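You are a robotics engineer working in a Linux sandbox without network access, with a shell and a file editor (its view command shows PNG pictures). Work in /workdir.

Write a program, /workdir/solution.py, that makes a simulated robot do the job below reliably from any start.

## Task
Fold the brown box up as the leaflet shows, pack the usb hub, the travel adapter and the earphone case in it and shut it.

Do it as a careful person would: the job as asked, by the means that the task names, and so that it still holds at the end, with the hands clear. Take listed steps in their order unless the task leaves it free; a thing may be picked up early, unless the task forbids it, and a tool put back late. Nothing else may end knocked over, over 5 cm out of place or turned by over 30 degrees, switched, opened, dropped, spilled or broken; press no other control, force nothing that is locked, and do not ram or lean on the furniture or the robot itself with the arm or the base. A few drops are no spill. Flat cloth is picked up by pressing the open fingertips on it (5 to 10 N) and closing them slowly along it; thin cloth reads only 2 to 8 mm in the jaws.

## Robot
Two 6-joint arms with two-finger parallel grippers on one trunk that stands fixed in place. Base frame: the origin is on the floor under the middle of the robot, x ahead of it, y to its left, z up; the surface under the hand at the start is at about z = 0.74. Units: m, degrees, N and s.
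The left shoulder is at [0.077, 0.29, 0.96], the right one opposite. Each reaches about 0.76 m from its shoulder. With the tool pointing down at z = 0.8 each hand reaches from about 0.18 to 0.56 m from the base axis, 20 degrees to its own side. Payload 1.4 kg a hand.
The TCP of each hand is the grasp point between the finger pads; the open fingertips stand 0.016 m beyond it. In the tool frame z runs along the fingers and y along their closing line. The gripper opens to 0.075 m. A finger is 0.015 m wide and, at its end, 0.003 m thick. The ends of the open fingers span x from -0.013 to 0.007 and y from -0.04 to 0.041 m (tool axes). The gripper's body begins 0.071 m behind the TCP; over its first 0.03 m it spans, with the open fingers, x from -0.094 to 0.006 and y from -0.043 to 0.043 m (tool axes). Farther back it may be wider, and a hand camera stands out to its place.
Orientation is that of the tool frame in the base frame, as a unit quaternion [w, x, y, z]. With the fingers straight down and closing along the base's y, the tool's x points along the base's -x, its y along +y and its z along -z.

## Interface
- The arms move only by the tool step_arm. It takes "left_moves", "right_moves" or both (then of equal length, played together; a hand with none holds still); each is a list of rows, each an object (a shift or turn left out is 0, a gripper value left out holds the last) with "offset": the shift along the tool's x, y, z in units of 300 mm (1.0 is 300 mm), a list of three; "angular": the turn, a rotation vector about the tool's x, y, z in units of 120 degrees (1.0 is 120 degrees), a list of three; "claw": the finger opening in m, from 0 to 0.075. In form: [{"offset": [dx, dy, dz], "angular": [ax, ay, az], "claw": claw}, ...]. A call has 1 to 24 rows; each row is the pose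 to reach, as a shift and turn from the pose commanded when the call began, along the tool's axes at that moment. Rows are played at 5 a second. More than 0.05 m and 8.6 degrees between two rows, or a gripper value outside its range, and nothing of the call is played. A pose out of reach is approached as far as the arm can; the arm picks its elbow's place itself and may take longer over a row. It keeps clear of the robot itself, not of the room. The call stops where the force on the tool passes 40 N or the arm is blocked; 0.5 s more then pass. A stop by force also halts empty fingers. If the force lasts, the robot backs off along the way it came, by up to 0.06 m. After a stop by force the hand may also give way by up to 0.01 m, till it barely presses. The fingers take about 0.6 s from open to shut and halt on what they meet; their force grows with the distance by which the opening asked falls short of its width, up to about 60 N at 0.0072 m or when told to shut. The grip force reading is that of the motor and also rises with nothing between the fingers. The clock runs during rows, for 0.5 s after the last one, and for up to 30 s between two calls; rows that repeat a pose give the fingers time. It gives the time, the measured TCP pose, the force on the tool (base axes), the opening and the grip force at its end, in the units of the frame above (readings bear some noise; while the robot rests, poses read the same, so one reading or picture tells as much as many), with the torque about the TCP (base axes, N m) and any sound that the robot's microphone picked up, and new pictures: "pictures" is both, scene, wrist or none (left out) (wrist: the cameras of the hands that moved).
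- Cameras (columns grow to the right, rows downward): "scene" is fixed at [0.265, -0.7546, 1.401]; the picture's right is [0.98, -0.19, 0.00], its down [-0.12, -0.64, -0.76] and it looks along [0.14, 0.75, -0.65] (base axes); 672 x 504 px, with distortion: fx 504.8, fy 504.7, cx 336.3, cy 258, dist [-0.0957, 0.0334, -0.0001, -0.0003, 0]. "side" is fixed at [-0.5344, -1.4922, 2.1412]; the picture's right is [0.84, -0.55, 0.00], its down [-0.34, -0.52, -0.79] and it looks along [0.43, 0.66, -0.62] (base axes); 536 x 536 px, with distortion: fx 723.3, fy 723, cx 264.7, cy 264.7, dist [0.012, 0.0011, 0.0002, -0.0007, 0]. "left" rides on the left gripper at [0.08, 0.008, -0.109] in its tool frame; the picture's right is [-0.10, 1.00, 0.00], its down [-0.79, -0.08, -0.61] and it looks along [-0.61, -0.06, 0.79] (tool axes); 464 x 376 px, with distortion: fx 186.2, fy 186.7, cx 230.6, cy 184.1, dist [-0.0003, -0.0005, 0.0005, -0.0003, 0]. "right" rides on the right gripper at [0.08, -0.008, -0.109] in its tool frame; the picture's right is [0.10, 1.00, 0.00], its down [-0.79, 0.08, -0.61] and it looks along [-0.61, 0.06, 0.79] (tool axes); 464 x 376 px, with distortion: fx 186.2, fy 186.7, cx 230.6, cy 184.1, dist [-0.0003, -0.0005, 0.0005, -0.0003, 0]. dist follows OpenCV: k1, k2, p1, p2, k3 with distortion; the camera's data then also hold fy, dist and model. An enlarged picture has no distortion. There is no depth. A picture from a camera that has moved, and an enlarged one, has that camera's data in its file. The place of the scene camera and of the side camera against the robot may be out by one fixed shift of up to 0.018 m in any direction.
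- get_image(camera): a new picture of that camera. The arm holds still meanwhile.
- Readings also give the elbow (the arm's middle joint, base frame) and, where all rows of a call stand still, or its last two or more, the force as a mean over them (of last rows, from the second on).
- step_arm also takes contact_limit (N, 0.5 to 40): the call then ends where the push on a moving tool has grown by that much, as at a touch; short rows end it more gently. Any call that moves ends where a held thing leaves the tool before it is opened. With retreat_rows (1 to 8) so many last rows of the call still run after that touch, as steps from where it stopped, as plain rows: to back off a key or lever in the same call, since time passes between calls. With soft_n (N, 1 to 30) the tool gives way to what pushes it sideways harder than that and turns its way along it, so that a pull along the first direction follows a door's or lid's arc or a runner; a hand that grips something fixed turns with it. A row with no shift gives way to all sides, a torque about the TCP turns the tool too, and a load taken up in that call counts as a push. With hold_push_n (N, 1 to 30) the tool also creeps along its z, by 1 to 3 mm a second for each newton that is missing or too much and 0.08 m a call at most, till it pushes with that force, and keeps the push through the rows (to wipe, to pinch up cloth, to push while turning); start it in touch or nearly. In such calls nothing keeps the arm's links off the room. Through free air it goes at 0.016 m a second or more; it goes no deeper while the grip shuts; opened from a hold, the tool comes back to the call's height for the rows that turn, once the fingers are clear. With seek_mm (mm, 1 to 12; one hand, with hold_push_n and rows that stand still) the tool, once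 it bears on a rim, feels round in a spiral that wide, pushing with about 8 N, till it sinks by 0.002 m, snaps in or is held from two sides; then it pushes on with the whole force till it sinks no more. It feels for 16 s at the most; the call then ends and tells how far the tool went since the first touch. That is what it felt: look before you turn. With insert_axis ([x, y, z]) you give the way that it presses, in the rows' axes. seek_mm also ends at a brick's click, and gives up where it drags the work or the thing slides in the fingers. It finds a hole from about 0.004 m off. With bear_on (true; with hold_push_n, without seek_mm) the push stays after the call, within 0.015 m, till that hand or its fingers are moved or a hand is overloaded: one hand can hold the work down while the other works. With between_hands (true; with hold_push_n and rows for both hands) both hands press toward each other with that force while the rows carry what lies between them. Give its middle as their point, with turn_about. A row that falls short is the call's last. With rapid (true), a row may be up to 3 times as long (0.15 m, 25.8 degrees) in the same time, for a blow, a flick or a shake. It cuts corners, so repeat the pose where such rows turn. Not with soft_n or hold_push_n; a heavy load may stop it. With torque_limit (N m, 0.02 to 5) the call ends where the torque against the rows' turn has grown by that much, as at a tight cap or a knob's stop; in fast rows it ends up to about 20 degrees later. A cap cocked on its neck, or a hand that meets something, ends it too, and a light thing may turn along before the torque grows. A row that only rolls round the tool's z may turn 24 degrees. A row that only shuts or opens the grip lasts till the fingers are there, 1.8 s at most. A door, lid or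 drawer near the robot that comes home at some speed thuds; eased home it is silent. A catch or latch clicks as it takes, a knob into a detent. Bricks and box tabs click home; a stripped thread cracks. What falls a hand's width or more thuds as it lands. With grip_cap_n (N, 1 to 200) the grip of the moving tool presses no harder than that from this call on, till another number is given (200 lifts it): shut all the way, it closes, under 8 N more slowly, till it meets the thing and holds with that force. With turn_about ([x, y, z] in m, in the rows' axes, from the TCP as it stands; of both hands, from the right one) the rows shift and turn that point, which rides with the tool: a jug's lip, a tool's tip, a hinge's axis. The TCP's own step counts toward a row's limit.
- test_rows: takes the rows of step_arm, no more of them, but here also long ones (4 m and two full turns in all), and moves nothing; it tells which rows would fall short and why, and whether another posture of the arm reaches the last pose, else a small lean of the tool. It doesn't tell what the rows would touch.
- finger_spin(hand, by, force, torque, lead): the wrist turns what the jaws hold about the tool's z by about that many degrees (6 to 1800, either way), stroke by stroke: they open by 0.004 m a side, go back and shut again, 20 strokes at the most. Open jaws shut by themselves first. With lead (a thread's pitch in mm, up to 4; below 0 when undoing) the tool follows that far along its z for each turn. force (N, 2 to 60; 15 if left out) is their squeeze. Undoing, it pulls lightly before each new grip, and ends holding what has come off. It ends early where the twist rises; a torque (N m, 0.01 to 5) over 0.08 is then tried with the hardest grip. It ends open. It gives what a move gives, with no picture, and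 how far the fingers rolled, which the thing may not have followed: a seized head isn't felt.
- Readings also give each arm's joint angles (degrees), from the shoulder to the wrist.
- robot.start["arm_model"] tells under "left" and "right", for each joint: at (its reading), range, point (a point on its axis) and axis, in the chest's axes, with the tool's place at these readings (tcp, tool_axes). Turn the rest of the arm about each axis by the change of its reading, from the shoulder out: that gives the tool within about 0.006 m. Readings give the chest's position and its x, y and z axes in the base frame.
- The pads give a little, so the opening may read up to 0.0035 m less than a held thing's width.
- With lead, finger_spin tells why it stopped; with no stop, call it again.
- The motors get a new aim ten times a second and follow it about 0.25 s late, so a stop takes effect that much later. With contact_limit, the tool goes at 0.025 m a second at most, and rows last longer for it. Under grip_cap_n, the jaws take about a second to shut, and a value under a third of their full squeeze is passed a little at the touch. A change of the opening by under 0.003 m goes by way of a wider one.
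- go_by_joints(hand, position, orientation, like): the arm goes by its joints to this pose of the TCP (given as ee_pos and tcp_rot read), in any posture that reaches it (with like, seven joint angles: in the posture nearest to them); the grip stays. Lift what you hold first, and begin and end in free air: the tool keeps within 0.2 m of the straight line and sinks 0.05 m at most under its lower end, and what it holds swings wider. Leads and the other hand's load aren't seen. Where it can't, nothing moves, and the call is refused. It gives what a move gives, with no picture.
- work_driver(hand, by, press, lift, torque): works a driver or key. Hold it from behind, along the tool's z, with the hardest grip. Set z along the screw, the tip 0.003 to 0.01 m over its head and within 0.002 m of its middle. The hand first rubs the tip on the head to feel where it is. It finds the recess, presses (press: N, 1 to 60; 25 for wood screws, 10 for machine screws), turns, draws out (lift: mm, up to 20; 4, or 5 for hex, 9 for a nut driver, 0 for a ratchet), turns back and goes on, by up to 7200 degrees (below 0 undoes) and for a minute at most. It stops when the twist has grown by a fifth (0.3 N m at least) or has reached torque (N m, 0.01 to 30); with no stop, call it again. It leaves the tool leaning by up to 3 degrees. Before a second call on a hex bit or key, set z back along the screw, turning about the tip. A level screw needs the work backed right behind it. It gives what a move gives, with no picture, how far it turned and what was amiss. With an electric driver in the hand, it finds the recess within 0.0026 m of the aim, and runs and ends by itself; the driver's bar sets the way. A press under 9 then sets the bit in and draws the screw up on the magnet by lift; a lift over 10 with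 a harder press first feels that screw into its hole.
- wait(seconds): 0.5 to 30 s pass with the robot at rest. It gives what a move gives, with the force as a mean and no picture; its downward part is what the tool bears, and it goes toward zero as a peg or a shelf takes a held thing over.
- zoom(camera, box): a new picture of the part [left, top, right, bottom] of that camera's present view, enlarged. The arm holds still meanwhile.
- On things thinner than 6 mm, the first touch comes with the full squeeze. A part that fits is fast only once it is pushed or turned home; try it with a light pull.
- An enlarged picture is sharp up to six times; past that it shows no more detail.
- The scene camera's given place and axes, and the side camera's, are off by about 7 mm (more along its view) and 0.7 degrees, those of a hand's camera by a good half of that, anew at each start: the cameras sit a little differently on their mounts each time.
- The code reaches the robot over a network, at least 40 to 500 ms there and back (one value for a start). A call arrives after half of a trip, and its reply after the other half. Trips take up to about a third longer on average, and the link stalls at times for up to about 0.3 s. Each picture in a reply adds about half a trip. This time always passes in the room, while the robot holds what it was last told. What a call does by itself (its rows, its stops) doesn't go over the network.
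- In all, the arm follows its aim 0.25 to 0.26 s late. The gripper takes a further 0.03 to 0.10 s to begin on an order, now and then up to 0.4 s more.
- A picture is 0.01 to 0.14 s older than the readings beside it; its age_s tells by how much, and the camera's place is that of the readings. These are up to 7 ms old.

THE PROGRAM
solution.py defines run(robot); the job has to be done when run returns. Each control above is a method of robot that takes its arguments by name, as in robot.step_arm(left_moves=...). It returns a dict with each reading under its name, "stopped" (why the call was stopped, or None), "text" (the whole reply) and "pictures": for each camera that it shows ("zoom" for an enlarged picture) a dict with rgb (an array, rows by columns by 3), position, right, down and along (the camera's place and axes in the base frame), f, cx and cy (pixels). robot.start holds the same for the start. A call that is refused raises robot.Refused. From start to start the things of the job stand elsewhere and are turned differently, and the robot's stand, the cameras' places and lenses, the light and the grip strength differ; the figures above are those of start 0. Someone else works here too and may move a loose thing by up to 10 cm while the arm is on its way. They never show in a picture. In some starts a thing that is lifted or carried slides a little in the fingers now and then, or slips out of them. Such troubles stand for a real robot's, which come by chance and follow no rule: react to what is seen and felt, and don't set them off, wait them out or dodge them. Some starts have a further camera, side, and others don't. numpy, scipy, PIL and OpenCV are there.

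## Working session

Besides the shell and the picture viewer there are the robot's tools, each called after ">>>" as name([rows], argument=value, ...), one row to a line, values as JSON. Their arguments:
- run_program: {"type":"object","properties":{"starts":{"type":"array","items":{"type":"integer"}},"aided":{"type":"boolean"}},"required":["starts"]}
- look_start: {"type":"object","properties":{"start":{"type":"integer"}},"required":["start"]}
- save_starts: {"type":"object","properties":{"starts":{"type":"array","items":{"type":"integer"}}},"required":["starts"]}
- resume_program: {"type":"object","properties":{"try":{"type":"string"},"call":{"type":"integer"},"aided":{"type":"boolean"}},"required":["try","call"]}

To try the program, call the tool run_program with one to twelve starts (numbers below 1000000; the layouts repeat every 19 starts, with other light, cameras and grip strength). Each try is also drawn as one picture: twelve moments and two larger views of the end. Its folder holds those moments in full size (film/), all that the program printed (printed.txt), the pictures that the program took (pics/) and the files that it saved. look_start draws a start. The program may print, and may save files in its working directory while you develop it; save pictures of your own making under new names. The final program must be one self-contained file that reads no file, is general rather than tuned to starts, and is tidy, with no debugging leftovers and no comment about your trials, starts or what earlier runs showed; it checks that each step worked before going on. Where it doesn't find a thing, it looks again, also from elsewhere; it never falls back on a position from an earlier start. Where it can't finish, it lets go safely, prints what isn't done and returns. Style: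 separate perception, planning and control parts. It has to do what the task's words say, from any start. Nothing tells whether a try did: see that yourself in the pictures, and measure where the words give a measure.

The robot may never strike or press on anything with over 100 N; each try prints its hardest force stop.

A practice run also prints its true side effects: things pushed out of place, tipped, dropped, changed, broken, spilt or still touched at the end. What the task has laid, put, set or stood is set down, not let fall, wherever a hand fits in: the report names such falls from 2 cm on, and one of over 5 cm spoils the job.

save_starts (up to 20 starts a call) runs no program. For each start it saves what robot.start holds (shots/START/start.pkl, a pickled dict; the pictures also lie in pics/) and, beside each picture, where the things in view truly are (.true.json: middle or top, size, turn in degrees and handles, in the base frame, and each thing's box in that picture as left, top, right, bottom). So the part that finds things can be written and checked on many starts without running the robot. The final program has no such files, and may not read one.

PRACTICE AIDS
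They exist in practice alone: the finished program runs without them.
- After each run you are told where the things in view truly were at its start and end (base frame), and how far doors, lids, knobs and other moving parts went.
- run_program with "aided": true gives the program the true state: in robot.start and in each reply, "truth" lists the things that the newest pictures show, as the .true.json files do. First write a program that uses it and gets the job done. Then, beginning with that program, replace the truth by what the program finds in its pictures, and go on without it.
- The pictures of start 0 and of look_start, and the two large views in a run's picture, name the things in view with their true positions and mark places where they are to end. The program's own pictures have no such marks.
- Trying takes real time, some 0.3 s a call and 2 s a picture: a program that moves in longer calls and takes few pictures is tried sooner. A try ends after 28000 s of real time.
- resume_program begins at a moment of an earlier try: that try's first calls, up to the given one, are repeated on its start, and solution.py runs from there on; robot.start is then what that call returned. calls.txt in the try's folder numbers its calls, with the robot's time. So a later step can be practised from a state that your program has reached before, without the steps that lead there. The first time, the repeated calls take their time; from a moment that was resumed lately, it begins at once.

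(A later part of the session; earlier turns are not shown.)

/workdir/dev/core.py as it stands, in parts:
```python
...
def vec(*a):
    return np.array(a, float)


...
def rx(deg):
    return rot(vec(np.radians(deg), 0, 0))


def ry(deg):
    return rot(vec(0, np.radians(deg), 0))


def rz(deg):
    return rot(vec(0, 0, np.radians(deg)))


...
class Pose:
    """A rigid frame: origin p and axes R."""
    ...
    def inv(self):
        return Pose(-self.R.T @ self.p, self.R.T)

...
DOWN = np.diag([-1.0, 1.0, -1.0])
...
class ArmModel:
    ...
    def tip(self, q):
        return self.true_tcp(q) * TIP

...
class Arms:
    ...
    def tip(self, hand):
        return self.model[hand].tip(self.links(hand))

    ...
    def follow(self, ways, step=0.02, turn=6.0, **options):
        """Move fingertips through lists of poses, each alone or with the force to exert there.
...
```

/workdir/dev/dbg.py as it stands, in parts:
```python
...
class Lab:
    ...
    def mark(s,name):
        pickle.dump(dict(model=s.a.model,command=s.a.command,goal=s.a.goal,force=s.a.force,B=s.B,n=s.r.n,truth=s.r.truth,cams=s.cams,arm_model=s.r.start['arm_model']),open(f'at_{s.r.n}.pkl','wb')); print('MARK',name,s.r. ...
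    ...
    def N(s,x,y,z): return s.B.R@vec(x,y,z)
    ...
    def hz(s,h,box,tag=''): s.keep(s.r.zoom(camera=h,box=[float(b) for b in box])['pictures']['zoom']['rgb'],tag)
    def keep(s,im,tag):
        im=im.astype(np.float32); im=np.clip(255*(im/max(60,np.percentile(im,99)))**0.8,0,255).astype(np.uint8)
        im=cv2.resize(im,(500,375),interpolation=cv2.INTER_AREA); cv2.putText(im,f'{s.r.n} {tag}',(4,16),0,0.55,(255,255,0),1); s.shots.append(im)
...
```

>>> resume_program(try="021_start0", call=7, aided=true)

```text
start 0: the program ran to its end; ended at 27 s after 19 calls; force stops 0; side effects: kit box is still touched; picture: runs/022_start0/film.png
truly, at the start (base frame, m): brown box middle [0.357, -0.037, 0.741], turned 174.0 degrees; usb hub middle [0.577, 0.141, 0.749], turned -31.0 degrees; brown box inside top [0.357, -0.039, 0.743], turned 174.0 degrees; travel adapter middle [0.551, -0.027, 0.754], turned 99.0 degrees; earphone case middle [0.551, -0.166, 0.752], turned 84.0 degrees; brown box right front ear middle [0.262, 0.085, 0.741], turned to -0.0 degrees (shut 90.0, open 0.0); brown box back wall middle [0.346, -0.149, 0.741], turned to -0.0 degrees (shut 90.0, open 0.0); brown box inner wall middle [0.374, 0.131, 0.741], turned to -0.0 degrees (shut 90.0, open 0.0); brown box wall top middle [0.371, 0.103, 0.741], turned to -0.0 degrees (shut 90.0, open 0.0); brown box right back ear middle [0.239, -0.138, 0.741], turned to 0.0 degrees (shut 90.0, open 0.0); brown box front wall middle [0.368, 0.074, 0.741], turned to -0.0 degrees (shut 90.0, open 0.0); brown box lid middle [0.335, -0.256, 0.741], turned to 0.0 degrees (shut 90.0, open 0.0); brown box right lid wing middle [0.238, -0.249, 0.741], turned to 0.0 degrees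 (shut 90.0, open 0.0); brown box right side middle [0.25, -0.027, 0.741], turned to -0.0 degrees (shut 90.0, open 0.0); brown box left back ear middle [0.452, -0.159, 0.741], turned to 0.0 degrees (shut 90.0, open 0.0); brown box left lid wing middle [0.431, -0.269, 0.741], turned to 0.0 degrees (shut 90.0, open 0.0)
truly, at the end (base frame, m): brown box middle [0.357, -0.037, 0.741], turned 174.0 degrees; usb hub middle [0.577, 0.141, 0.749], turned -31.0 degrees; brown box inside top [0.357, -0.039, 0.743], turned 174.0 degrees; travel adapter middle [0.551, -0.027, 0.754], turned 99.0 degrees; earphone case middle [0.551, -0.166, 0.752], turned 84.0 degrees; brown box right side middle [0.25, -0.027, 0.741], turned to 0.1 degrees (shut 90.0, open 0.0); brown box left side middle [0.463, -0.048, 0.742], turned to 0.0 degrees (shut 90.0, open 0.0); brown box front wall middle [0.368, 0.074, 0.742], turned to 0.0 degrees (shut 90.0, open 0.0); brown box left front ear middle [0.475, 0.064, 0.742], turned to 0.0 degrees (shut 90.0, open 0.0); brown box wall top middle [0.371, 0.103, 0.742], turned to -0.0 degrees (shut 90.0, open 0.0); brown box right back ear middle [0.239, -0.138, 0.742], turned to 0.1 degrees (shut 90.0, open 0.0); brown box right front ear middle [0.262, 0.085, 0.742], turned to 0.0 degrees (shut 90.0, open 0.0); brown box back wall middle [0.346, -0.149, 0.741], turned to 0.1 degrees (shut 90.0, open 0.0); brown box inner wall middle [0.374, 0.132, 0.742], turned to -0.0 degrees (shut 90.0, open 0.0); brown box left back ear middle [0.452, -0.159, 0.742], turned to 0.2 degrees (shut 90.0, open 0.0); brown box right lid wing middle [0.238, -0.249, 0.742], turned to 0.0 degrees (shut 90.0, open 0.0)
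truly, parts that move: brown box right front ear turns from 90 (shut) to 0 (open) degrees: -0 at the start, -0 to -0 on the way, 0 at the end; brown box back wall turns from 90 (shut) to 0 (open) degrees: -0 at the start, -0 to 0.1 on the way, 0.1 at the end; brown box inner wall turns from 90 (shut) to 0 (open) degrees: -0 at the start, -0 to -0 on the way, -0 at the end; brown box wall top turns from 90 (shut) to 0 (open) degrees: -0 at the start, -0 to -0 on the way, -0 at the end; brown box right back ear turns from 90 (shut) to 0 (open) degrees: 0 at the start, 0 to 0.1 on the way, 0.1 at the end; brown box front wall turns from 90 (shut) to 0 (open) degrees: -0 at the start, -0 to -0 on the way, 0 at the end; brown box lid turns from 90 (shut) to 0 (open) degrees: 0 at the start, 0 to 0 on the way, 0 at the end; brown box right lid wing turns from 90 (shut) to 0 (open) degrees: 0 at the start, 0 to 0 on the way, 0 at the end
[9] slide: l [98.8 17.7  6. ] e[ 8.   0.3 -0.6] F[ 6 -1  1] w75.0 box [0.357, -0.037, 0.741] -6 tilt 0 
[11] push: l [92.6 18.9  8.2] e[-0.2  1.5  1.7] F[2 1 1] w75.0 box [0.357, -0.037, 0.741] -6 tilt 0 
[13] push: l [92.1 17.9  8.1] e[-0.8  0.5  1.6] F[4 1 1] w75.0 box [0.357, -0.037, 0.741] -6 tilt 0 
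[15] up: l [91.8 18.   7.3] e[-1.1  0.6 -1. ] F[ 7 -1 -1] w75.0 box [0.357, -0.037, 0.741] -6 tilt 0 
[17] up: l [91.8 17.9  7.6] e[-0.9  0.5 -3.3] F[ 8 -2 -1] w75.0 box [0.357, -0.037, 0.741] -6 tilt 0 
[19] up: l [66.7 18.9 12.3] e[-25.7   1.5  -1.1] F[ 5 -2  0] w75.0 box [0.357, -0.037, 0.741] -6 tilt 0 
[21] up: l [53.6 21.1 14.4] e[-38.2   3.7  -2.5] F[ 4 -2  2] w75.0 box [0.357, -0.037, 0.741] -6 tilt 0 
[23] up: l [45.7 24.1 14.7] e[-44.1   6.7  -8.9] F[ 5 -2  3] w75.0 box [0.357, -0.037, 0.741] -6 tilt 0 
[25] up: l [38.3 27.3 15.8] e[-47.8   9.8 -15.7] F[ 5 -2  2] w75.0 box [0.357, -0.037, 0.741] -6 tilt 0 
MARK end 26
```

View /workdir/pics/last.png

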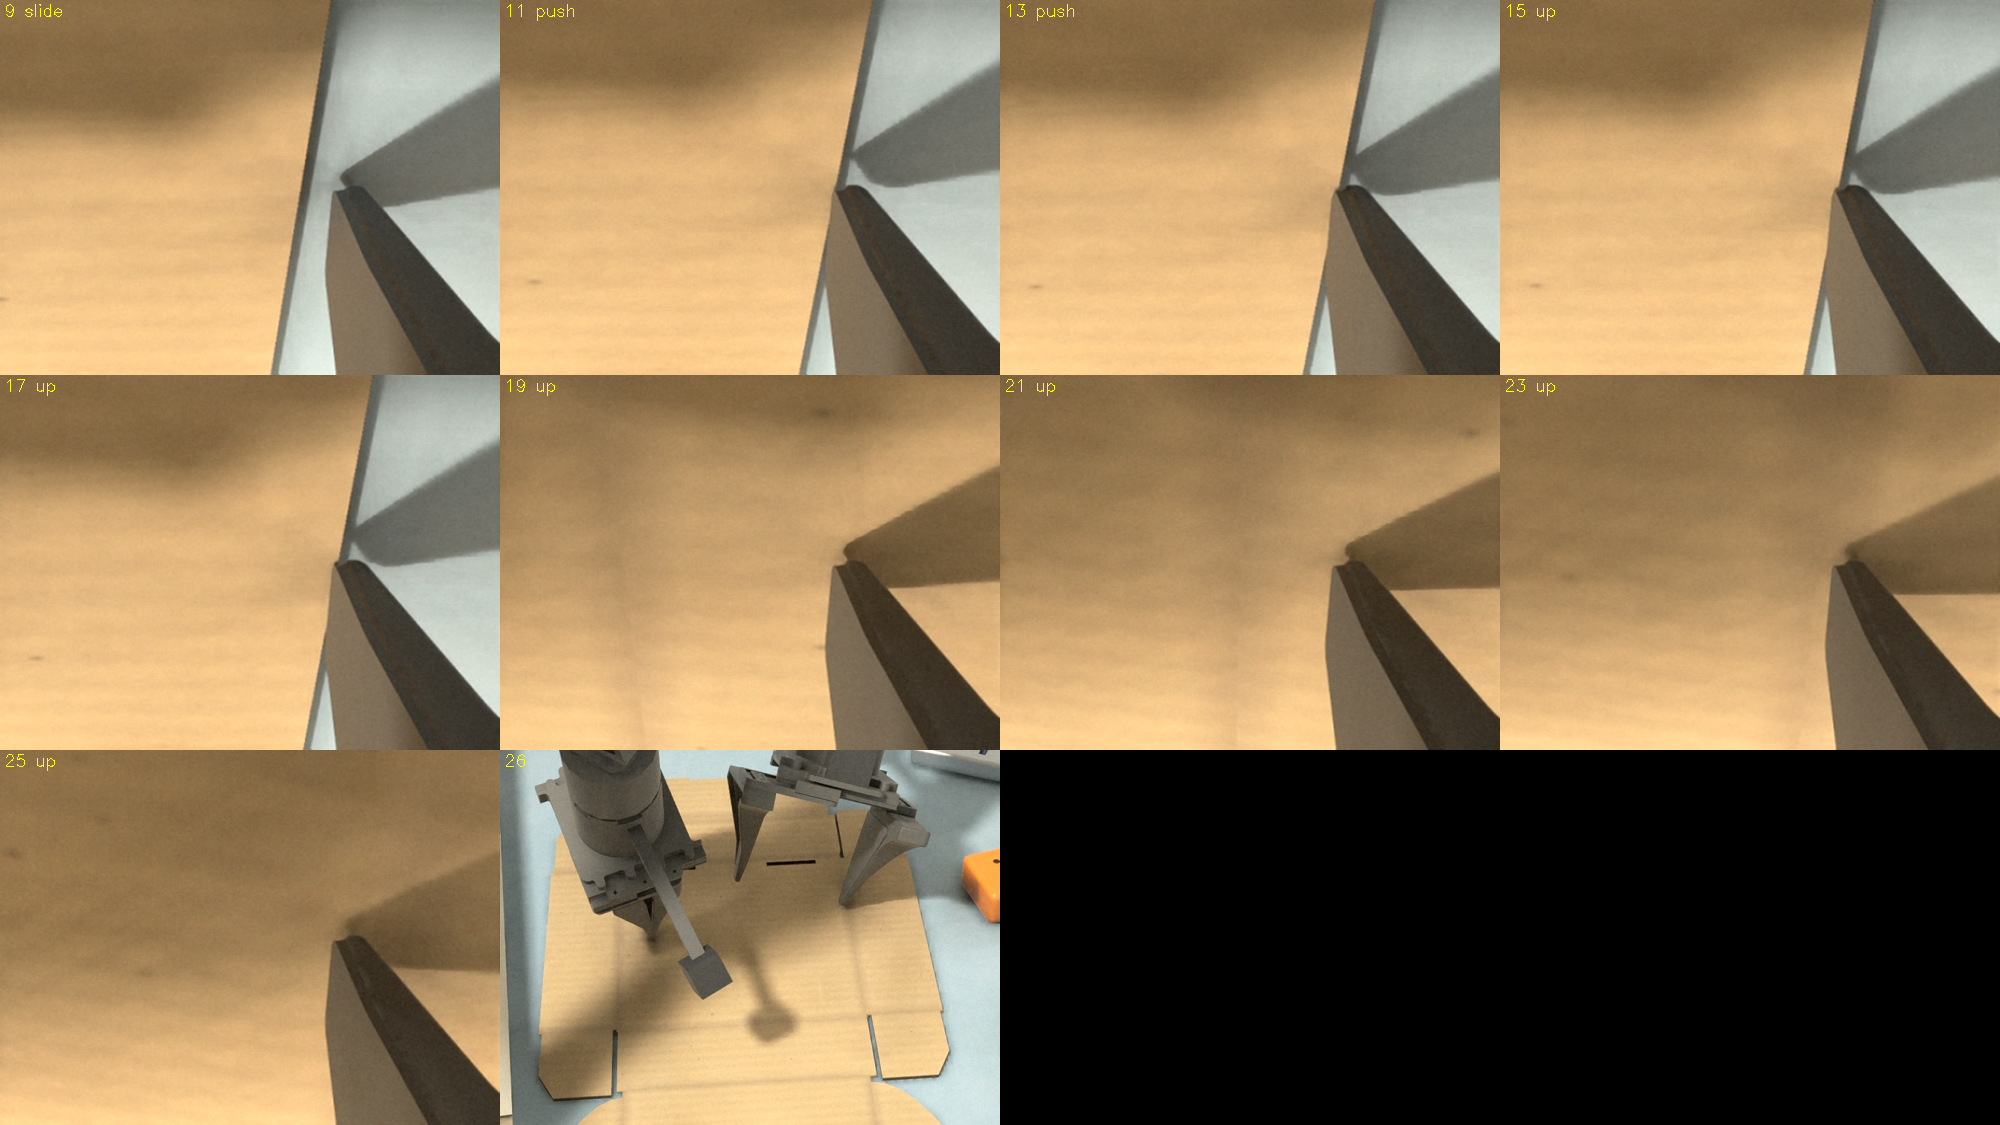

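```bash
cd /workdir/dev; cat > exp.py <<'E'
from dbg import *
@guarded
def run(robot,keep):
    L=Lab(robot,resume='/workdir/runs/021_start0/at_7.pkl'); keep.append(L); a=L.a
    P=L.P;N=L.N
    for lean,push in ((8,4),(20,4),(20,7)):
        RS=rx(-25)@ry(lean)@rz(-90)@DOWN
        def F(x,y,z): return P(x,y,z,RS)*Pose(vec(-0.006,-0.0375,0),np.eye(3))
        def say(t):
            L.hz('left',(240,140,300,185),t); p=(L.B.inv()*a.tip('left'))(vec(.006,.0375,0))*1000
            print(L.r.n,t,p,np.round(a.reply['left_wrist_force']),L.r.truth['brown box left side']['now'],L.r.truth['brown box']['tilt'])
        a.follow({'left':[F(120,40,25),F(138,40,25),F(138,40,5)]},step=0.01)
        a.follow({'left':[F(136,40,-1),(F(130,40,-1),N(-2,0,0))]},step=0.003); say('slide')
        a.follow({'left':[(F(130,40,-1),N(-3,0,-4)),(F(130,40,-1),N(-push,0,-3))]},step=0.006); say('push')
        for t in np.radians((5,12)):
            a.follow({'left':(F(80+50*np.cos(t),40,50*np.sin(t)-1),N(-push*np.cos(t),0,0.5-push*np.sin(t)))},step=0.004); say('up')
        if L.r.truth['brown box left side']['now']>5: break
    L.mark('end')
E
```

```text
(no output)
```

>>> resume_program(try="021_start0", call=7, aided=true)

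```text
start 0: the program ran to its end; ended at 22 s after 9 calls; force stops 0; side effects: kit box is still touched; kit box left side is still touched; picture: runs/023_start0/film.png
truly, at the start (base frame, m): brown box middle [0.357, -0.037, 0.741], turned 174.0 degrees; usb hub middle [0.577, 0.141, 0.749], turned -31.0 degrees; brown box inside top [0.357, -0.039, 0.743], turned 174.0 degrees; travel adapter middle [0.551, -0.027, 0.754], turned 99.0 degrees; earphone case middle [0.551, -0.166, 0.752], turned 84.0 degrees; brown box right front ear middle [0.262, 0.085, 0.741], turned to -0.0 degrees (shut 90.0, open 0.0); brown box back wall middle [0.346, -0.149, 0.741], turned to -0.0 degrees (shut 90.0, open 0.0); brown box inner wall middle [0.374, 0.131, 0.741], turned to -0.0 degrees (shut 90.0, open 0.0); brown box wall top middle [0.371, 0.103, 0.741], turned to -0.0 degrees (shut 90.0, open 0.0); brown box right back ear middle [0.239, -0.138, 0.741], turned to 0.0 degrees (shut 90.0, open 0.0); brown box front wall middle [0.368, 0.074, 0.741], turned to -0.0 degrees (shut 90.0, open 0.0); brown box lid middle [0.335, -0.256, 0.741], turned to 0.0 degrees (shut 90.0, open 0.0); brown box right lid wing middle [0.238, -0.249, 0.741], turned to 0.0 degrees (shut 90.0, open 0.0); brown box right side middle [0.25, -0.027, 0.741], turned to -0.0 degrees (shut 90.0, open 0.0); brown box left back ear middle [0.452, -0.159, 0.741], turned to 0.0 degrees (shut 90.0, open 0.0); brown box left lid wing middle [0.431, -0.269, 0.741], turned to 0.0 degrees (shut 90.0, open 0.0)
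truly, at the end (base frame, m): brown box middle [0.357, -0.037, 0.741], turned 174.0 degrees; usb hub middle [0.577, 0.141, 0.749], turned -31.0 degrees; brown box inside top [0.357, -0.039, 0.743], turned 174.0 degrees; travel adapter middle [0.551, -0.027, 0.754], turned 99.0 degrees; earphone case middle [0.551, -0.166, 0.752], turned 84.0 degrees; brown box right side middle [0.25, -0.027, 0.741], turned to 0.1 degrees (shut 90.0, open 0.0); brown box left side middle [0.463, -0.048, 0.745], turned to 6.7 degrees (shut 90.0, open 0.0); brown box left front ear middle [0.475, 0.064, 0.745], turned to -0.0 degrees (shut 90.0, open 0.0); brown box front wall middle [0.368, 0.074, 0.742], turned to 0.0 degrees (shut 90.0, open 0.0); brown box right back ear middle [0.239, -0.138, 0.741], turned to 0.1 degrees (shut 90.0, open 0.0); brown box right front ear middle [0.262, 0.085, 0.742], turned to 0.0 degrees (shut 90.0, open 0.0); brown box back wall middle [0.346, -0.149, 0.741], turned to 0.1 degrees (shut 90.0, open 0.0); brown box wall top middle [0.371, 0.103, 0.742], turned to -0.0 degrees (shut 90.0, open 0.0); brown box left back ear middle [0.452, -0.159, 0.744], turned to 0.0 degrees (shut 90.0, open 0.0); brown box inner wall middle [0.374, 0.131, 0.742], turned to -0.0 degrees (shut 90.0, open 0.0); brown box right lid wing middle [0.238, -0.249, 0.742], turned to 0.0 degrees (shut 90.0, open 0.0)
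truly, parts that move: brown box right front ear turns from 90 (shut) to 0 (open) degrees: -0 at the start, -0 to -0 on the way, 0 at the end; brown box back wall turns from 90 (shut) to 0 (open) degrees: -0 at the start, -0 to 0.1 on the way, 0.1 at the end; brown box inner wall turns from 90 (shut) to 0 (open) degrees: -0 at the start, -0 to -0 on the way, -0 at the end; brown box wall top turns from 90 (shut) to 0 (open) degrees: -0 at the start, -0 to -0 on the way, -0 at the end; brown box right back ear turns from 90 (shut) to 0 (open) degrees: 0 at the start, 0 to 0.1 on the way, 0.1 at the end; brown box front wall turns from 90 (shut) to 0 (open) degrees: -0 at the start, -0 to -0 on the way, 0 at the end; brown box lid turns from 90 (shut) to 0 (open) degrees: 0 at the start, 0 to 0 on the way, 0 at the end; brown box right lid wing turns from 90 (shut) to 0 (open) degrees: 0 at the start, 0 to 0 on the way, 0 at the end
10 slide [132.4  40.8  -0.8] [ 7. -0.  1.] 0.0 0
12 push [130.8  41.    0.1] [ 7. -0.  3.] -0.0 0
14 up [129.1  41.9   3.3] [ 2.  1. -2.] 5.7 0
16 up [129.3  41.8   4.7] [ 3.  1. -3.] 6.7 0
MARK end 16
```

View /workdir/pics/last.png

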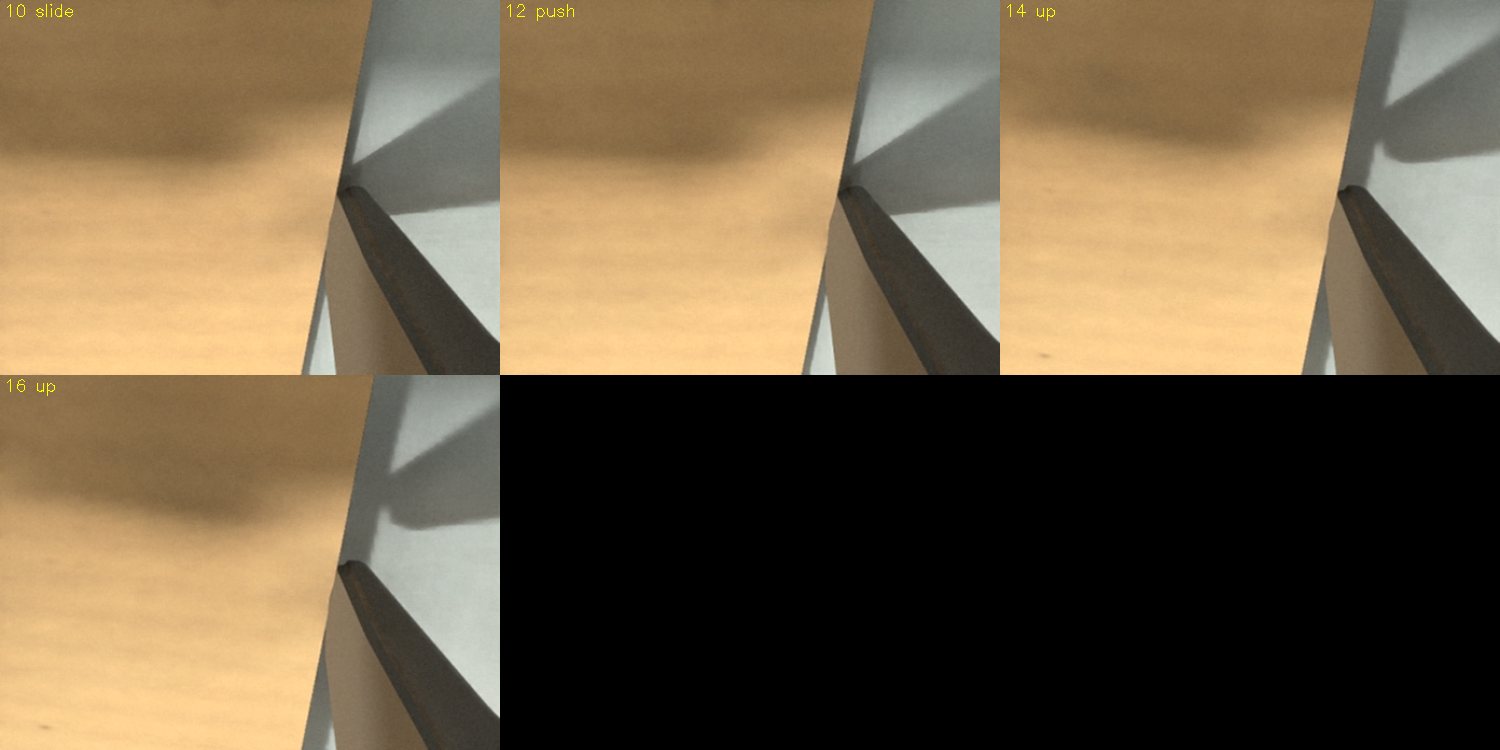

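```bash
cd /workdir/dev; cat > exp.py <<'E'
from dbg import *
@guarded
def run(robot,keep):
    L=Lab(robot,resume='/workdir/runs/023_start0/at_16.pkl'); keep.append(L); a=L.a
    P=L.P;N=L.N
    RS=rx(-25)@ry(8)@rz(-90)@DOWN
    def F(x,y,z): return P(x,y,z,RS)*Pose(vec(-0.006,-0.0375,0),np.eye(3))
    def say(t):
        L.hz('left',(190,100,350,220),t); p=(L.B.inv()*a.tip('left'))(vec(.006,.0375,0))*1000
        print(L.r.n,t,p,np.round(a.reply['left_wrist_force']),L.r.truth['brown box left side']['now'],L.r.truth['brown box']['tilt'],L.r.truth['brown box']['centre'])
    push=4
    for t in np.radians((20,30,40)):
        a.follow({'left':(F(80+50*np.cos(t),40,50*np.sin(t)-1),N(-push*np.cos(t),0,0.5-push*np.sin(t)))},step=0.004); say('up')
    a.follow({'left':[F(128,40,25),F(135,40,15)]},step=0.004); say('off')
    L.mark('off')
    for X in (105,90,80,65):
        a.follow({'left':[F(135,40,8),F(X+15,40,15),F(X,40,25)]},step=0.008); say(str(X))
        a.follow({'left':F(135,40,15)},step=0.01); say('off')
    L.mark('end')
E
```

```text
(no output)
```

>>> resume_program(try="023_start0", call=16, aided=true)

```text
start 0: the program ran to its end; ended at 50 s after 22 calls; force stops 0; side effects: kit box is still touched; picture: runs/024_start0/film.png
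truly, at the start (base frame, m): brown box middle [0.357, -0.037, 0.741], turned 174.0 degrees; usb hub middle [0.577, 0.141, 0.749], turned -31.0 degrees; brown box inside top [0.357, -0.039, 0.743], turned 174.0 degrees; travel adapter middle [0.551, -0.027, 0.754], turned 99.0 degrees; earphone case middle [0.551, -0.166, 0.752], turned 84.0 degrees; brown box right front ear middle [0.262, 0.085, 0.741], turned to -0.0 degrees (shut 90.0, open 0.0); brown box back wall middle [0.346, -0.149, 0.741], turned to -0.0 degrees (shut 90.0, open 0.0); brown box inner wall middle [0.374, 0.131, 0.741], turned to -0.0 degrees (shut 90.0, open 0.0); brown box wall top middle [0.371, 0.103, 0.741], turned to -0.0 degrees (shut 90.0, open 0.0); brown box right back ear middle [0.239, -0.138, 0.741], turned to 0.0 degrees (shut 90.0, open 0.0); brown box front wall middle [0.368, 0.074, 0.741], turned to -0.0 degrees (shut 90.0, open 0.0); brown box lid middle [0.335, -0.256, 0.741], turned to 0.0 degrees (shut 90.0, open 0.0); brown box right lid wing middle [0.238, -0.249, 0.741], turned to 0.0 degrees (shut 90.0, open 0.0); brown box right side middle [0.25, -0.027, 0.741], turned to -0.0 degrees (shut 90.0, open 0.0); brown box left back ear middle [0.452, -0.159, 0.741], turned to 0.0 degrees (shut 90.0, open 0.0); brown box left lid wing middle [0.431, -0.269, 0.741], turned to 0.0 degrees (shut 90.0, open 0.0)
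truly, at the end (base frame, m): brown box middle [0.357, -0.037, 0.741], turned 174.0 degrees; usb hub middle [0.577, 0.141, 0.749], turned -31.0 degrees; brown box inside top [0.357, -0.039, 0.743], turned 174.0 degrees; travel adapter middle [0.551, -0.027, 0.754], turned 99.0 degrees; earphone case middle [0.551, -0.166, 0.752], turned 84.0 degrees; brown box right side middle [0.25, -0.027, 0.742], turned to 0.1 degrees (shut 90.0, open 0.0); brown box left side middle [0.463, -0.047, 0.742], turned to -0.0 degrees (shut 90.0, open 0.0); brown box front wall middle [0.368, 0.075, 0.742], turned to 0.0 degrees (shut 90.0, open 0.0); brown box left front ear middle [0.474, 0.065, 0.742], turned to 0.1 degrees (shut 90.0, open 0.0); brown box wall top middle [0.37, 0.104, 0.742], turned to -0.0 degrees (shut 90.0, open 0.0); brown box right back ear middle [0.239, -0.138, 0.742], turned to 0.1 degrees (shut 90.0, open 0.0); brown box right front ear middle [0.261, 0.085, 0.742], turned to 0.0 degrees (shut 90.0, open 0.0); brown box back wall middle [0.346, -0.149, 0.741], turned to 0.1 degrees (shut 90.0, open 0.0); brown box inner wall middle [0.373, 0.132, 0.742], turned to -0.0 degrees (shut 90.0, open 0.0); brown box left back ear middle [0.452, -0.158, 0.742], turned to 0.3 degrees (shut 90.0, open 0.0); brown box right lid wing middle [0.239, -0.249, 0.741], turned to 0.0 degrees (shut 90.0, open 0.0)
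truly, parts that move: brown box right front ear turns from 90 (shut) to 0 (open) degrees: -0 at the start, -0 to -0 on the way, 0 at the end; brown box back wall turns from 90 (shut) to 0 (open) degrees: -0 at the start, -0 to 0.1 on the way, 0.1 at the end; brown box inner wall turns from 90 (shut) to 0 (open) degrees: -0 at the start, -0 to -0 on the way, -0 at the end; brown box wall top turns from 90 (shut) to 0 (open) degrees: -0 at the start, -0 to -0 on the way, -0 at the end; brown box right back ear turns from 90 (shut) to 0 (open) degrees: 0 at the start, 0 to 0.1 on the way, 0.1 at the end; brown box front wall turns from 90 (shut) to 0 (open) degrees: -0 at the start, -0 to -0 on the way, 0 at the end; brown box lid turns from 90 (shut) to 0 (open) degrees: 0 at the start, 0 to 0 on the way, 0 at the end; brown box right lid wing turns from 90 (shut) to 0 (open) degrees: 0 at the start, 0 to 0 on the way, 0 at the end
18 up [129.6  41.7   4.7] [10. -2. -2.] 6.1 0 [0.357, -0.037, 0.741]
20 up [128.5  42.2   9.6] [11. -3. -2.] 11.5 0 [0.357, -0.037, 0.741]
22 up [95.4 39.7 10.6] [ 3. -2. -1.] -0.0 0 [0.357, -0.037, 0.741]
24 off [131.8  38.6  19.5] [-3.  2.  0.] -0.0 0 [0.357, -0.037, 0.741]
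MARK off 24
26 105 [102.5  41.5  18. ] [ 2. -1.  0.] -0.0 0 [0.357, -0.037, 0.741]
28 off [135.8  40.2  19.1] [-4.  1.  0.] -0.0 0 [0.357, -0.037, 0.741]
30 90 [88.1 41.  18.7] [ 3. -2.  0.] -0.0 0 [0.357, -0.037, 0.741]
32 off [136.5  40.7  18.5] [-3.  2.  0.] -0.0 0 [0.357, -0.037, 0.741]
34 80 [77.9 41.  18.7] [ 2. -2. -1.] -0.0 0 [0.357, -0.037, 0.741]
36 off [137.3  42.3  19. ] [-5.  2.  0.] -0.0 0 [0.357, -0.037, 0.741]
  MSG 37 left hand out of reach, approached as far as the arm can: row 10 (row 10: the arm would meet the other arm; short by 0.004 m and 0.0 degrees)
Traceback (most recent call last):
  File "/workdir/dev/dbg.py", line 66, in run
    try: f(robot,box)
         ~^^^^^^^^^^^
  File "/workdir/dev/exp.py", line 17, in run
    a.follow({'left':[F(135,40,8),F(X+15,40,15),F(X,40,25)]},step=0.008); say(str(X))
    ~~~~~~~~^^^^^^^^^^^^^^^^^^^^^^^^^^^^^^^^^^^^^^^^^^^^^^^^^^^^^^^^^^^^
  File "/workdir/dev/core.py", line 297, in follow
    self.play({h: p[1:] for h, p in paths.items()}, forces, **options)
    ~~~~~~~~~^^^^^^^^^^^^^^^^^^^^^^^^^^^^^^^^^^^^^^^^^^^^^^^^^^^^^^^^^
  File "/workdir/dev/core.py", line 273, in play
    raise Trouble(reply["stopped"] or "a pose is out of reach")
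core.Trouble: a pose is out of reach
```

View /workdir/pics/last.png

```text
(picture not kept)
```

```bash
cd /workdir/dev; cat > exp.py <<'E'
from dbg import *
@guarded
def run(robot,keep):
    L=Lab(robot,resume='/workdir/runs/023_start0/at_16.pkl'); keep.append(L); a=L.a
    P=L.P;N=L.N
    RS=rx(-25)@ry(8)@rz(-90)@DOWN
    def F(x,y,z): return P(x,y,z,RS)*Pose(vec(-0.006,-0.0375,0),np.eye(3))
    def say(t):
        L.hz('left',(210,120,330,210),t); p=(L.B.inv()*a.tip('left'))(vec(.006,.0375,0))*1000
        print(L.r.n,t,p,np.round(a.reply['left_wrist_force']),L.r.truth['brown box left side']['now'],L.r.truth['brown box']['tilt'],L.r.truth['brown box']['centre'])
    a.follow({'left':[F(131,40,8),F(142,40,8)]},step=0.004); say('off')
    L.r.wait(seconds=5); say('wait')
    a.follow({'left':[F(140,40,-1),(F(128,40,-1),N(-2,0,0))]},step=0.003); say('slide')
    a.follow({'left':[(F(124,40,-1),N(-3,0,0))]},step=0.003); say('slide')
    a.follow({'left':[(F(124,40,8),N(-3,0,1))]},step=0.003); say('up')
    a.follow({'left':[(F(121,40,16),N(-3,0,1))]},step=0.003); say('up')
    a.follow({'left':[F(130,40,16),F(142,40,14)]},step=0.004); say('off')
    L.mark('end')
E
```

```text
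(no output)
```

>>> resume_program(try="023_start0", call=16, aided=true)

```text
start 0: the program ran to its end; ended at 42 s after 14 calls; force stops 0; side effects: kit box is still touched; picture: runs/025_start0/film.png
truly, at the start (base frame, m): brown box middle [0.357, -0.037, 0.741], turned 174.0 degrees; usb hub middle [0.577, 0.141, 0.749], turned -31.0 degrees; brown box inside top [0.357, -0.039, 0.743], turned 174.0 degrees; travel adapter middle [0.551, -0.027, 0.754], turned 99.0 degrees; earphone case middle [0.551, -0.166, 0.752], turned 84.0 degrees; brown box right front ear middle [0.262, 0.085, 0.741], turned to -0.0 degrees (shut 90.0, open 0.0); brown box back wall middle [0.346, -0.149, 0.741], turned to -0.0 degrees (shut 90.0, open 0.0); brown box inner wall middle [0.374, 0.131, 0.741], turned to -0.0 degrees (shut 90.0, open 0.0); brown box wall top middle [0.371, 0.103, 0.741], turned to -0.0 degrees (shut 90.0, open 0.0); brown box right back ear middle [0.239, -0.138, 0.741], turned to 0.0 degrees (shut 90.0, open 0.0); brown box front wall middle [0.368, 0.074, 0.741], turned to -0.0 degrees (shut 90.0, open 0.0); brown box lid middle [0.335, -0.256, 0.741], turned to 0.0 degrees (shut 90.0, open 0.0); brown box right lid wing middle [0.238, -0.249, 0.741], turned to 0.0 degrees (shut 90.0, open 0.0); brown box right side middle [0.25, -0.027, 0.741], turned to -0.0 degrees (shut 90.0, open 0.0); brown box left back ear middle [0.452, -0.159, 0.741], turned to 0.0 degrees (shut 90.0, open 0.0); brown box left lid wing middle [0.431, -0.269, 0.741], turned to 0.0 degrees (shut 90.0, open 0.0)
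truly, at the end (base frame, m): brown box middle [0.357, -0.037, 0.741], turned 174.0 degrees; usb hub middle [0.577, 0.141, 0.749], turned -31.0 degrees; brown box inside top [0.357, -0.039, 0.743], turned 174.0 degrees; travel adapter middle [0.551, -0.027, 0.754], turned 99.0 degrees; earphone case middle [0.551, -0.166, 0.752], turned 84.0 degrees; brown box right side middle [0.25, -0.027, 0.741], turned to 0.1 degrees (shut 90.0, open 0.0); brown box left side middle [0.464, -0.048, 0.742], turned to -0.0 degrees (shut 90.0, open 0.0); brown box left front ear middle [0.475, 0.064, 0.742], turned to 0.0 degrees (shut 90.0, open 0.0); brown box right back ear middle [0.239, -0.138, 0.742], turned to 0.1 degrees (shut 90.0, open 0.0); brown box right front ear middle [0.262, 0.085, 0.742], turned to 0.0 degrees (shut 90.0, open 0.0); brown box back wall middle [0.346, -0.149, 0.741], turned to 0.1 degrees (shut 90.0, open 0.0); brown box front wall middle [0.368, 0.074, 0.742], turned to 0.0 degrees (shut 90.0, open 0.0); brown box wall top middle [0.371, 0.103, 0.742], turned to -0.0 degrees (shut 90.0, open 0.0); brown box left back ear middle [0.452, -0.159, 0.742], turned to 0.1 degrees (shut 90.0, open 0.0); brown box inner wall middle [0.374, 0.131, 0.742], turned to -0.0 degrees (shut 90.0, open 0.0); brown box right lid wing middle [0.238, -0.249, 0.741], turned to 0.0 degrees (shut 90.0, open 0.0)
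truly, parts that move: brown box right front ear turns from 90 (shut) to 0 (open) degrees: -0 at the start, -0 to -0 on the way, 0 at the end; brown box back wall turns from 90 (shut) to 0 (open) degrees: -0 at the start, -0 to 0.1 on the way, 0.1 at the end; brown box inner wall turns from 90 (shut) to 0 (open) degrees: -0 at the start, -0 to -0 on the way, -0 at the end; brown box wall top turns from 90 (shut) to 0 (open) degrees: -0 at the start, -0 to -0 on the way, -0 at the end; brown box right back ear turns from 90 (shut) to 0 (open) degrees: 0 at the start, 0 to 0.1 on the way, 0.1 at the end; brown box front wall turns from 90 (shut) to 0 (open) degrees: -0 at the start, -0 to -0 on the way, 0 at the end; brown box lid turns from 90 (shut) to 0 (open) degrees: 0 at the start, 0 to 0 on the way, 0 at the end; brown box right lid wing turns from 90 (shut) to 0 (open) degrees: 0 at the start, 0 to 0 on the way, 0 at the end
18 off [142.8  39.3  11.8] [-4.  2.  0.] 0.3 0 [0.357, -0.037, 0.741]
20 wait [142.8  39.3  11.8] [-4.  2.  0.] 0.3 0 [0.357, -0.037, 0.741]
22 slide [131.9  38.   -0.9] [ 6. -1.  1.] 0.3 0 [0.357, -0.037, 0.741]
24 slide [130.6  37.8  -1.1] [ 6. -1.  0.] 0.3 0 [0.357, -0.037, 0.741]
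26 up [101.7  40.7   1.9] [ 2. -0. -1.] -0.0 0 [0.357, -0.037, 0.741]
28 up [92.8 42.4  6.5] [ 4. -1. -0.] -0.0 0 [0.357, -0.037, 0.741]
30 off [139.8  36.   19.3] [-4.  2.  1.] -0.0 0 [0.357, -0.037, 0.741]
MARK end 30
```

View /workdir/pics/last.png

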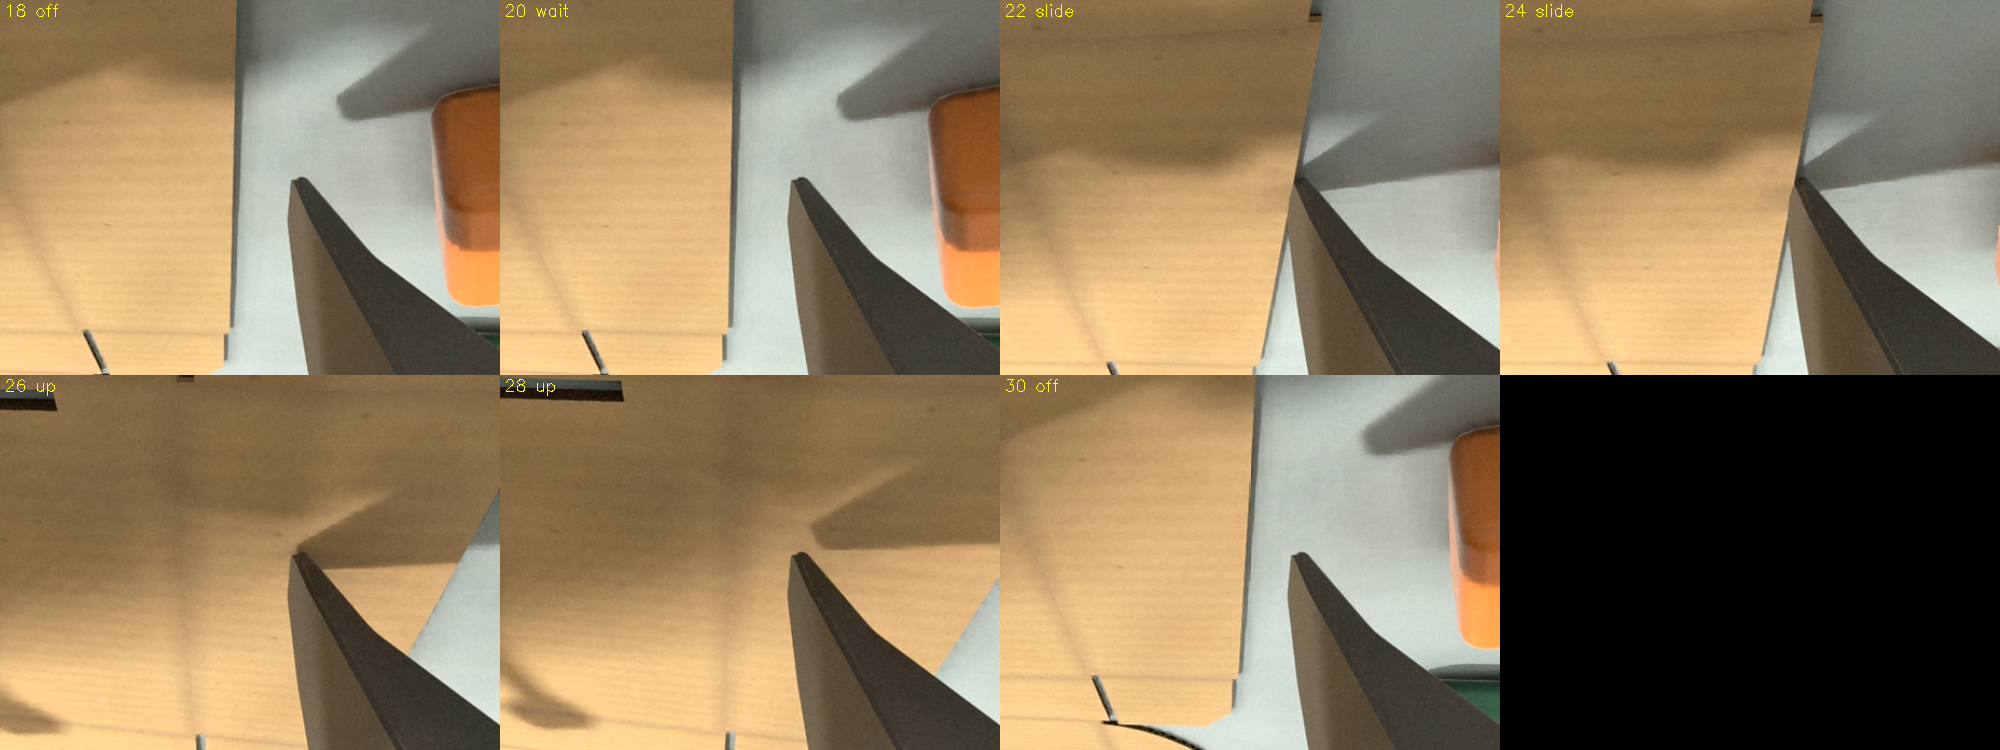

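```bash
cd /workdir/dev; cat > exp.py <<'E'
from dbg import *
@guarded
def run(robot,keep):
    L=Lab(robot,resume='/workdir/runs/021_start0/at_7.pkl'); keep.append(L); a=L.a
    P=L.P;N=L.N
    for lean,push,down,side in ((8,4,4,25),(8,4,8,25),(8,8,8,25),(8,8,8,5),(20,4,4,25),(20,8,8,25),(28,6,6,25),(3,8,8,25)):
        RS=rx(-side)@ry(lean)@rz(-90)@DOWN
        def F(x,y,z): return P(x,y,z,RS)*Pose(vec(-0.006,-0.0375,0),np.eye(3))
        def tip(): return (L.B.inv()*a.tip('left'))(vec(.006,.0375,0))[[0,2]]*1000
        def ang(): L.hz('left',(240,140,300,185),f'{lean} {push} {down}'); return L.r.truth['brown box left side']['now']
        try:
            Y=70
            a.follow({'left':[F(130,Y,20),F(137,Y,15),F(137,Y,5)]},step=0.01)
            a.follow({'left':[F(136,Y,-1),(F(130,Y,-1),N(-2,0,0))]},step=0.003); o=[tip()]
            a.follow({'left':[(F(130,Y,-1),N(-3,0,-down)),(F(130,Y,-1),N(-push,0,-down))]},step=0.006); o.append(tip())
            t=np.radians(10)
            a.follow({'left':[(F(130,Y,-1),N(-push,0,0)),(F(80+50*np.cos(t),Y,50*np.sin(t)-1),N(-push*np.cos(t),0,2.5-push*np.sin(t)))]},step=0.004); o+=[tip(),ang()]
            print(lean,push,down,side,*o,np.round(a.reply['left_wrist_force']))
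            a.follow({'left':[F(131,Y,10),F(140,Y,12)]},step=0.01)
        except Trouble as e: print(lean,e)
E
```

```text
(no output)
```

>>> resume_program(try="021_start0", call=7, aided=true)

```text
start 0: the program ran to its end; ended at 54 s after 24 calls; force stops 0; side effects: kit box is still touched; picture: runs/026_start0/film.png
truly, at the start (base frame, m): brown box middle [0.357, -0.037, 0.741], turned 174.0 degrees; usb hub middle [0.577, 0.141, 0.749], turned -31.0 degrees; brown box inside top [0.357, -0.039, 0.743], turned 174.0 degrees; travel adapter middle [0.551, -0.027, 0.754], turned 99.0 degrees; earphone case middle [0.551, -0.166, 0.752], turned 84.0 degrees; brown box right front ear middle [0.262, 0.085, 0.741], turned to -0.0 degrees (shut 90.0, open 0.0); brown box back wall middle [0.346, -0.149, 0.741], turned to -0.0 degrees (shut 90.0, open 0.0); brown box inner wall middle [0.374, 0.131, 0.741], turned to -0.0 degrees (shut 90.0, open 0.0); brown box wall top middle [0.371, 0.103, 0.741], turned to -0.0 degrees (shut 90.0, open 0.0); brown box right back ear middle [0.239, -0.138, 0.741], turned to 0.0 degrees (shut 90.0, open 0.0); brown box front wall middle [0.368, 0.074, 0.741], turned to -0.0 degrees (shut 90.0, open 0.0); brown box lid middle [0.335, -0.256, 0.741], turned to 0.0 degrees (shut 90.0, open 0.0); brown box right lid wing middle [0.238, -0.249, 0.741], turned to 0.0 degrees (shut 90.0, open 0.0); brown box right side middle [0.25, -0.027, 0.741], turned to -0.0 degrees (shut 90.0, open 0.0); brown box left back ear middle [0.452, -0.159, 0.741], turned to 0.0 degrees (shut 90.0, open 0.0); brown box left lid wing middle [0.431, -0.269, 0.741], turned to 0.0 degrees (shut 90.0, open 0.0)
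truly, at the end (base frame, m): brown box middle [0.357, -0.037, 0.741], turned 174.0 degrees; usb hub middle [0.577, 0.141, 0.749], turned -31.0 degrees; brown box inside top [0.357, -0.039, 0.743], turned 174.0 degrees; travel adapter middle [0.551, -0.027, 0.754], turned 99.0 degrees; earphone case middle [0.551, -0.166, 0.752], turned 84.0 degrees; brown box right side middle [0.25, -0.027, 0.742], turned to 0.1 degrees (shut 90.0, open 0.0); brown box left front ear middle [0.474, 0.065, 0.742], turned to -0.0 degrees (shut 90.0, open 0.0); brown box left side middle [0.464, -0.047, 0.742], turned to 0.5 degrees (shut 90.0, open 0.0); brown box front wall middle [0.368, 0.075, 0.742], turned to 0.0 degrees (shut 90.0, open 0.0); brown box right back ear middle [0.24, -0.138, 0.742], turned to 0.1 degrees (shut 90.0, open 0.0); brown box right front ear middle [0.261, 0.085, 0.742], turned to 0.0 degrees (shut 90.0, open 0.0); brown box back wall middle [0.346, -0.149, 0.741], turned to 0.1 degrees (shut 90.0, open 0.0); brown box wall top middle [0.371, 0.104, 0.742], turned to -0.0 degrees (shut 90.0, open 0.0); brown box inner wall middle [0.373, 0.132, 0.742], turned to -0.0 degrees (shut 90.0, open 0.0); brown box left back ear middle [0.452, -0.159, 0.742], turned to 0.1 degrees (shut 90.0, open 0.0); brown box right lid wing middle [0.239, -0.249, 0.742], turned to 0.0 degrees (shut 90.0, open 0.0)
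truly, parts that move: brown box right front ear turns from 90 (shut) to 0 (open) degrees: -0 at the start, -0 to -0 on the way, 0 at the end; brown box back wall turns from 90 (shut) to 0 (open) degrees: -0 at the start, -0 to 0.1 on the way, 0.1 at the end; brown box inner wall turns from 90 (shut) to 0 (open) degrees: -0 at the start, -0 to -0 on the way, -0 at the end; brown box wall top turns from 90 (shut) to 0 (open) degrees: -0 at the start, -0 to -0 on the way, -0 at the end; brown box right back ear turns from 90 (shut) to 0 (open) degrees: 0 at the start, 0 to 0.1 on the way, 0.1 at the end; brown box front wall turns from 90 (shut) to 0 (open) degrees: -0 at the start, -0 to -0 on the way, 0 at the end; brown box lid turns from 90 (shut) to 0 (open) degrees: 0 at the start, 0 to 0 on the way, 0 at the end; brown box right lid wing turns from 90 (shut) to 0 (open) degrees: 0 at the start, 0 to 0 on the way, 0 at the end
8 4 4 25 [132.7  -0.8] [130.9  -0.2] [96.   1.7] 0.1 [-0.  0. -1.]
8 4 8 25 [132.5  -1. ] [131.1  -0.4] [101.8   1.5] -0.0 [ 0.  1. -0.]
8 8 8 25 [133.2  -1.1] [130.4  -0.7] [69.6  3.6] -0.0 [-1.  0.  0.]
8 a pose is out of the left arm's reach (0, 0.014354011070243667, [ 34.9  69.6  42.   72.6  76.2 -62.3])
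20 a pose is out of the left arm's reach (0, 0.054093669238867124, [ 28.6  72.7  42.   79.7  59.9 -73. ])
20 a pose is out of the left arm's reach (0, 0.054093669238867124, [ 28.6  72.7  42.   79.7  59.9 -73. ])
28 a pose is out of the left arm's reach (0, 0.10201077136595056, [ 28.3  76.6  42.   85.1  59.4 -74.5])
3 8 8 25 [132.3  -0.9] [129.   -1.1] [127.8   1.4] 3.2 [10.  1. -2.]
```

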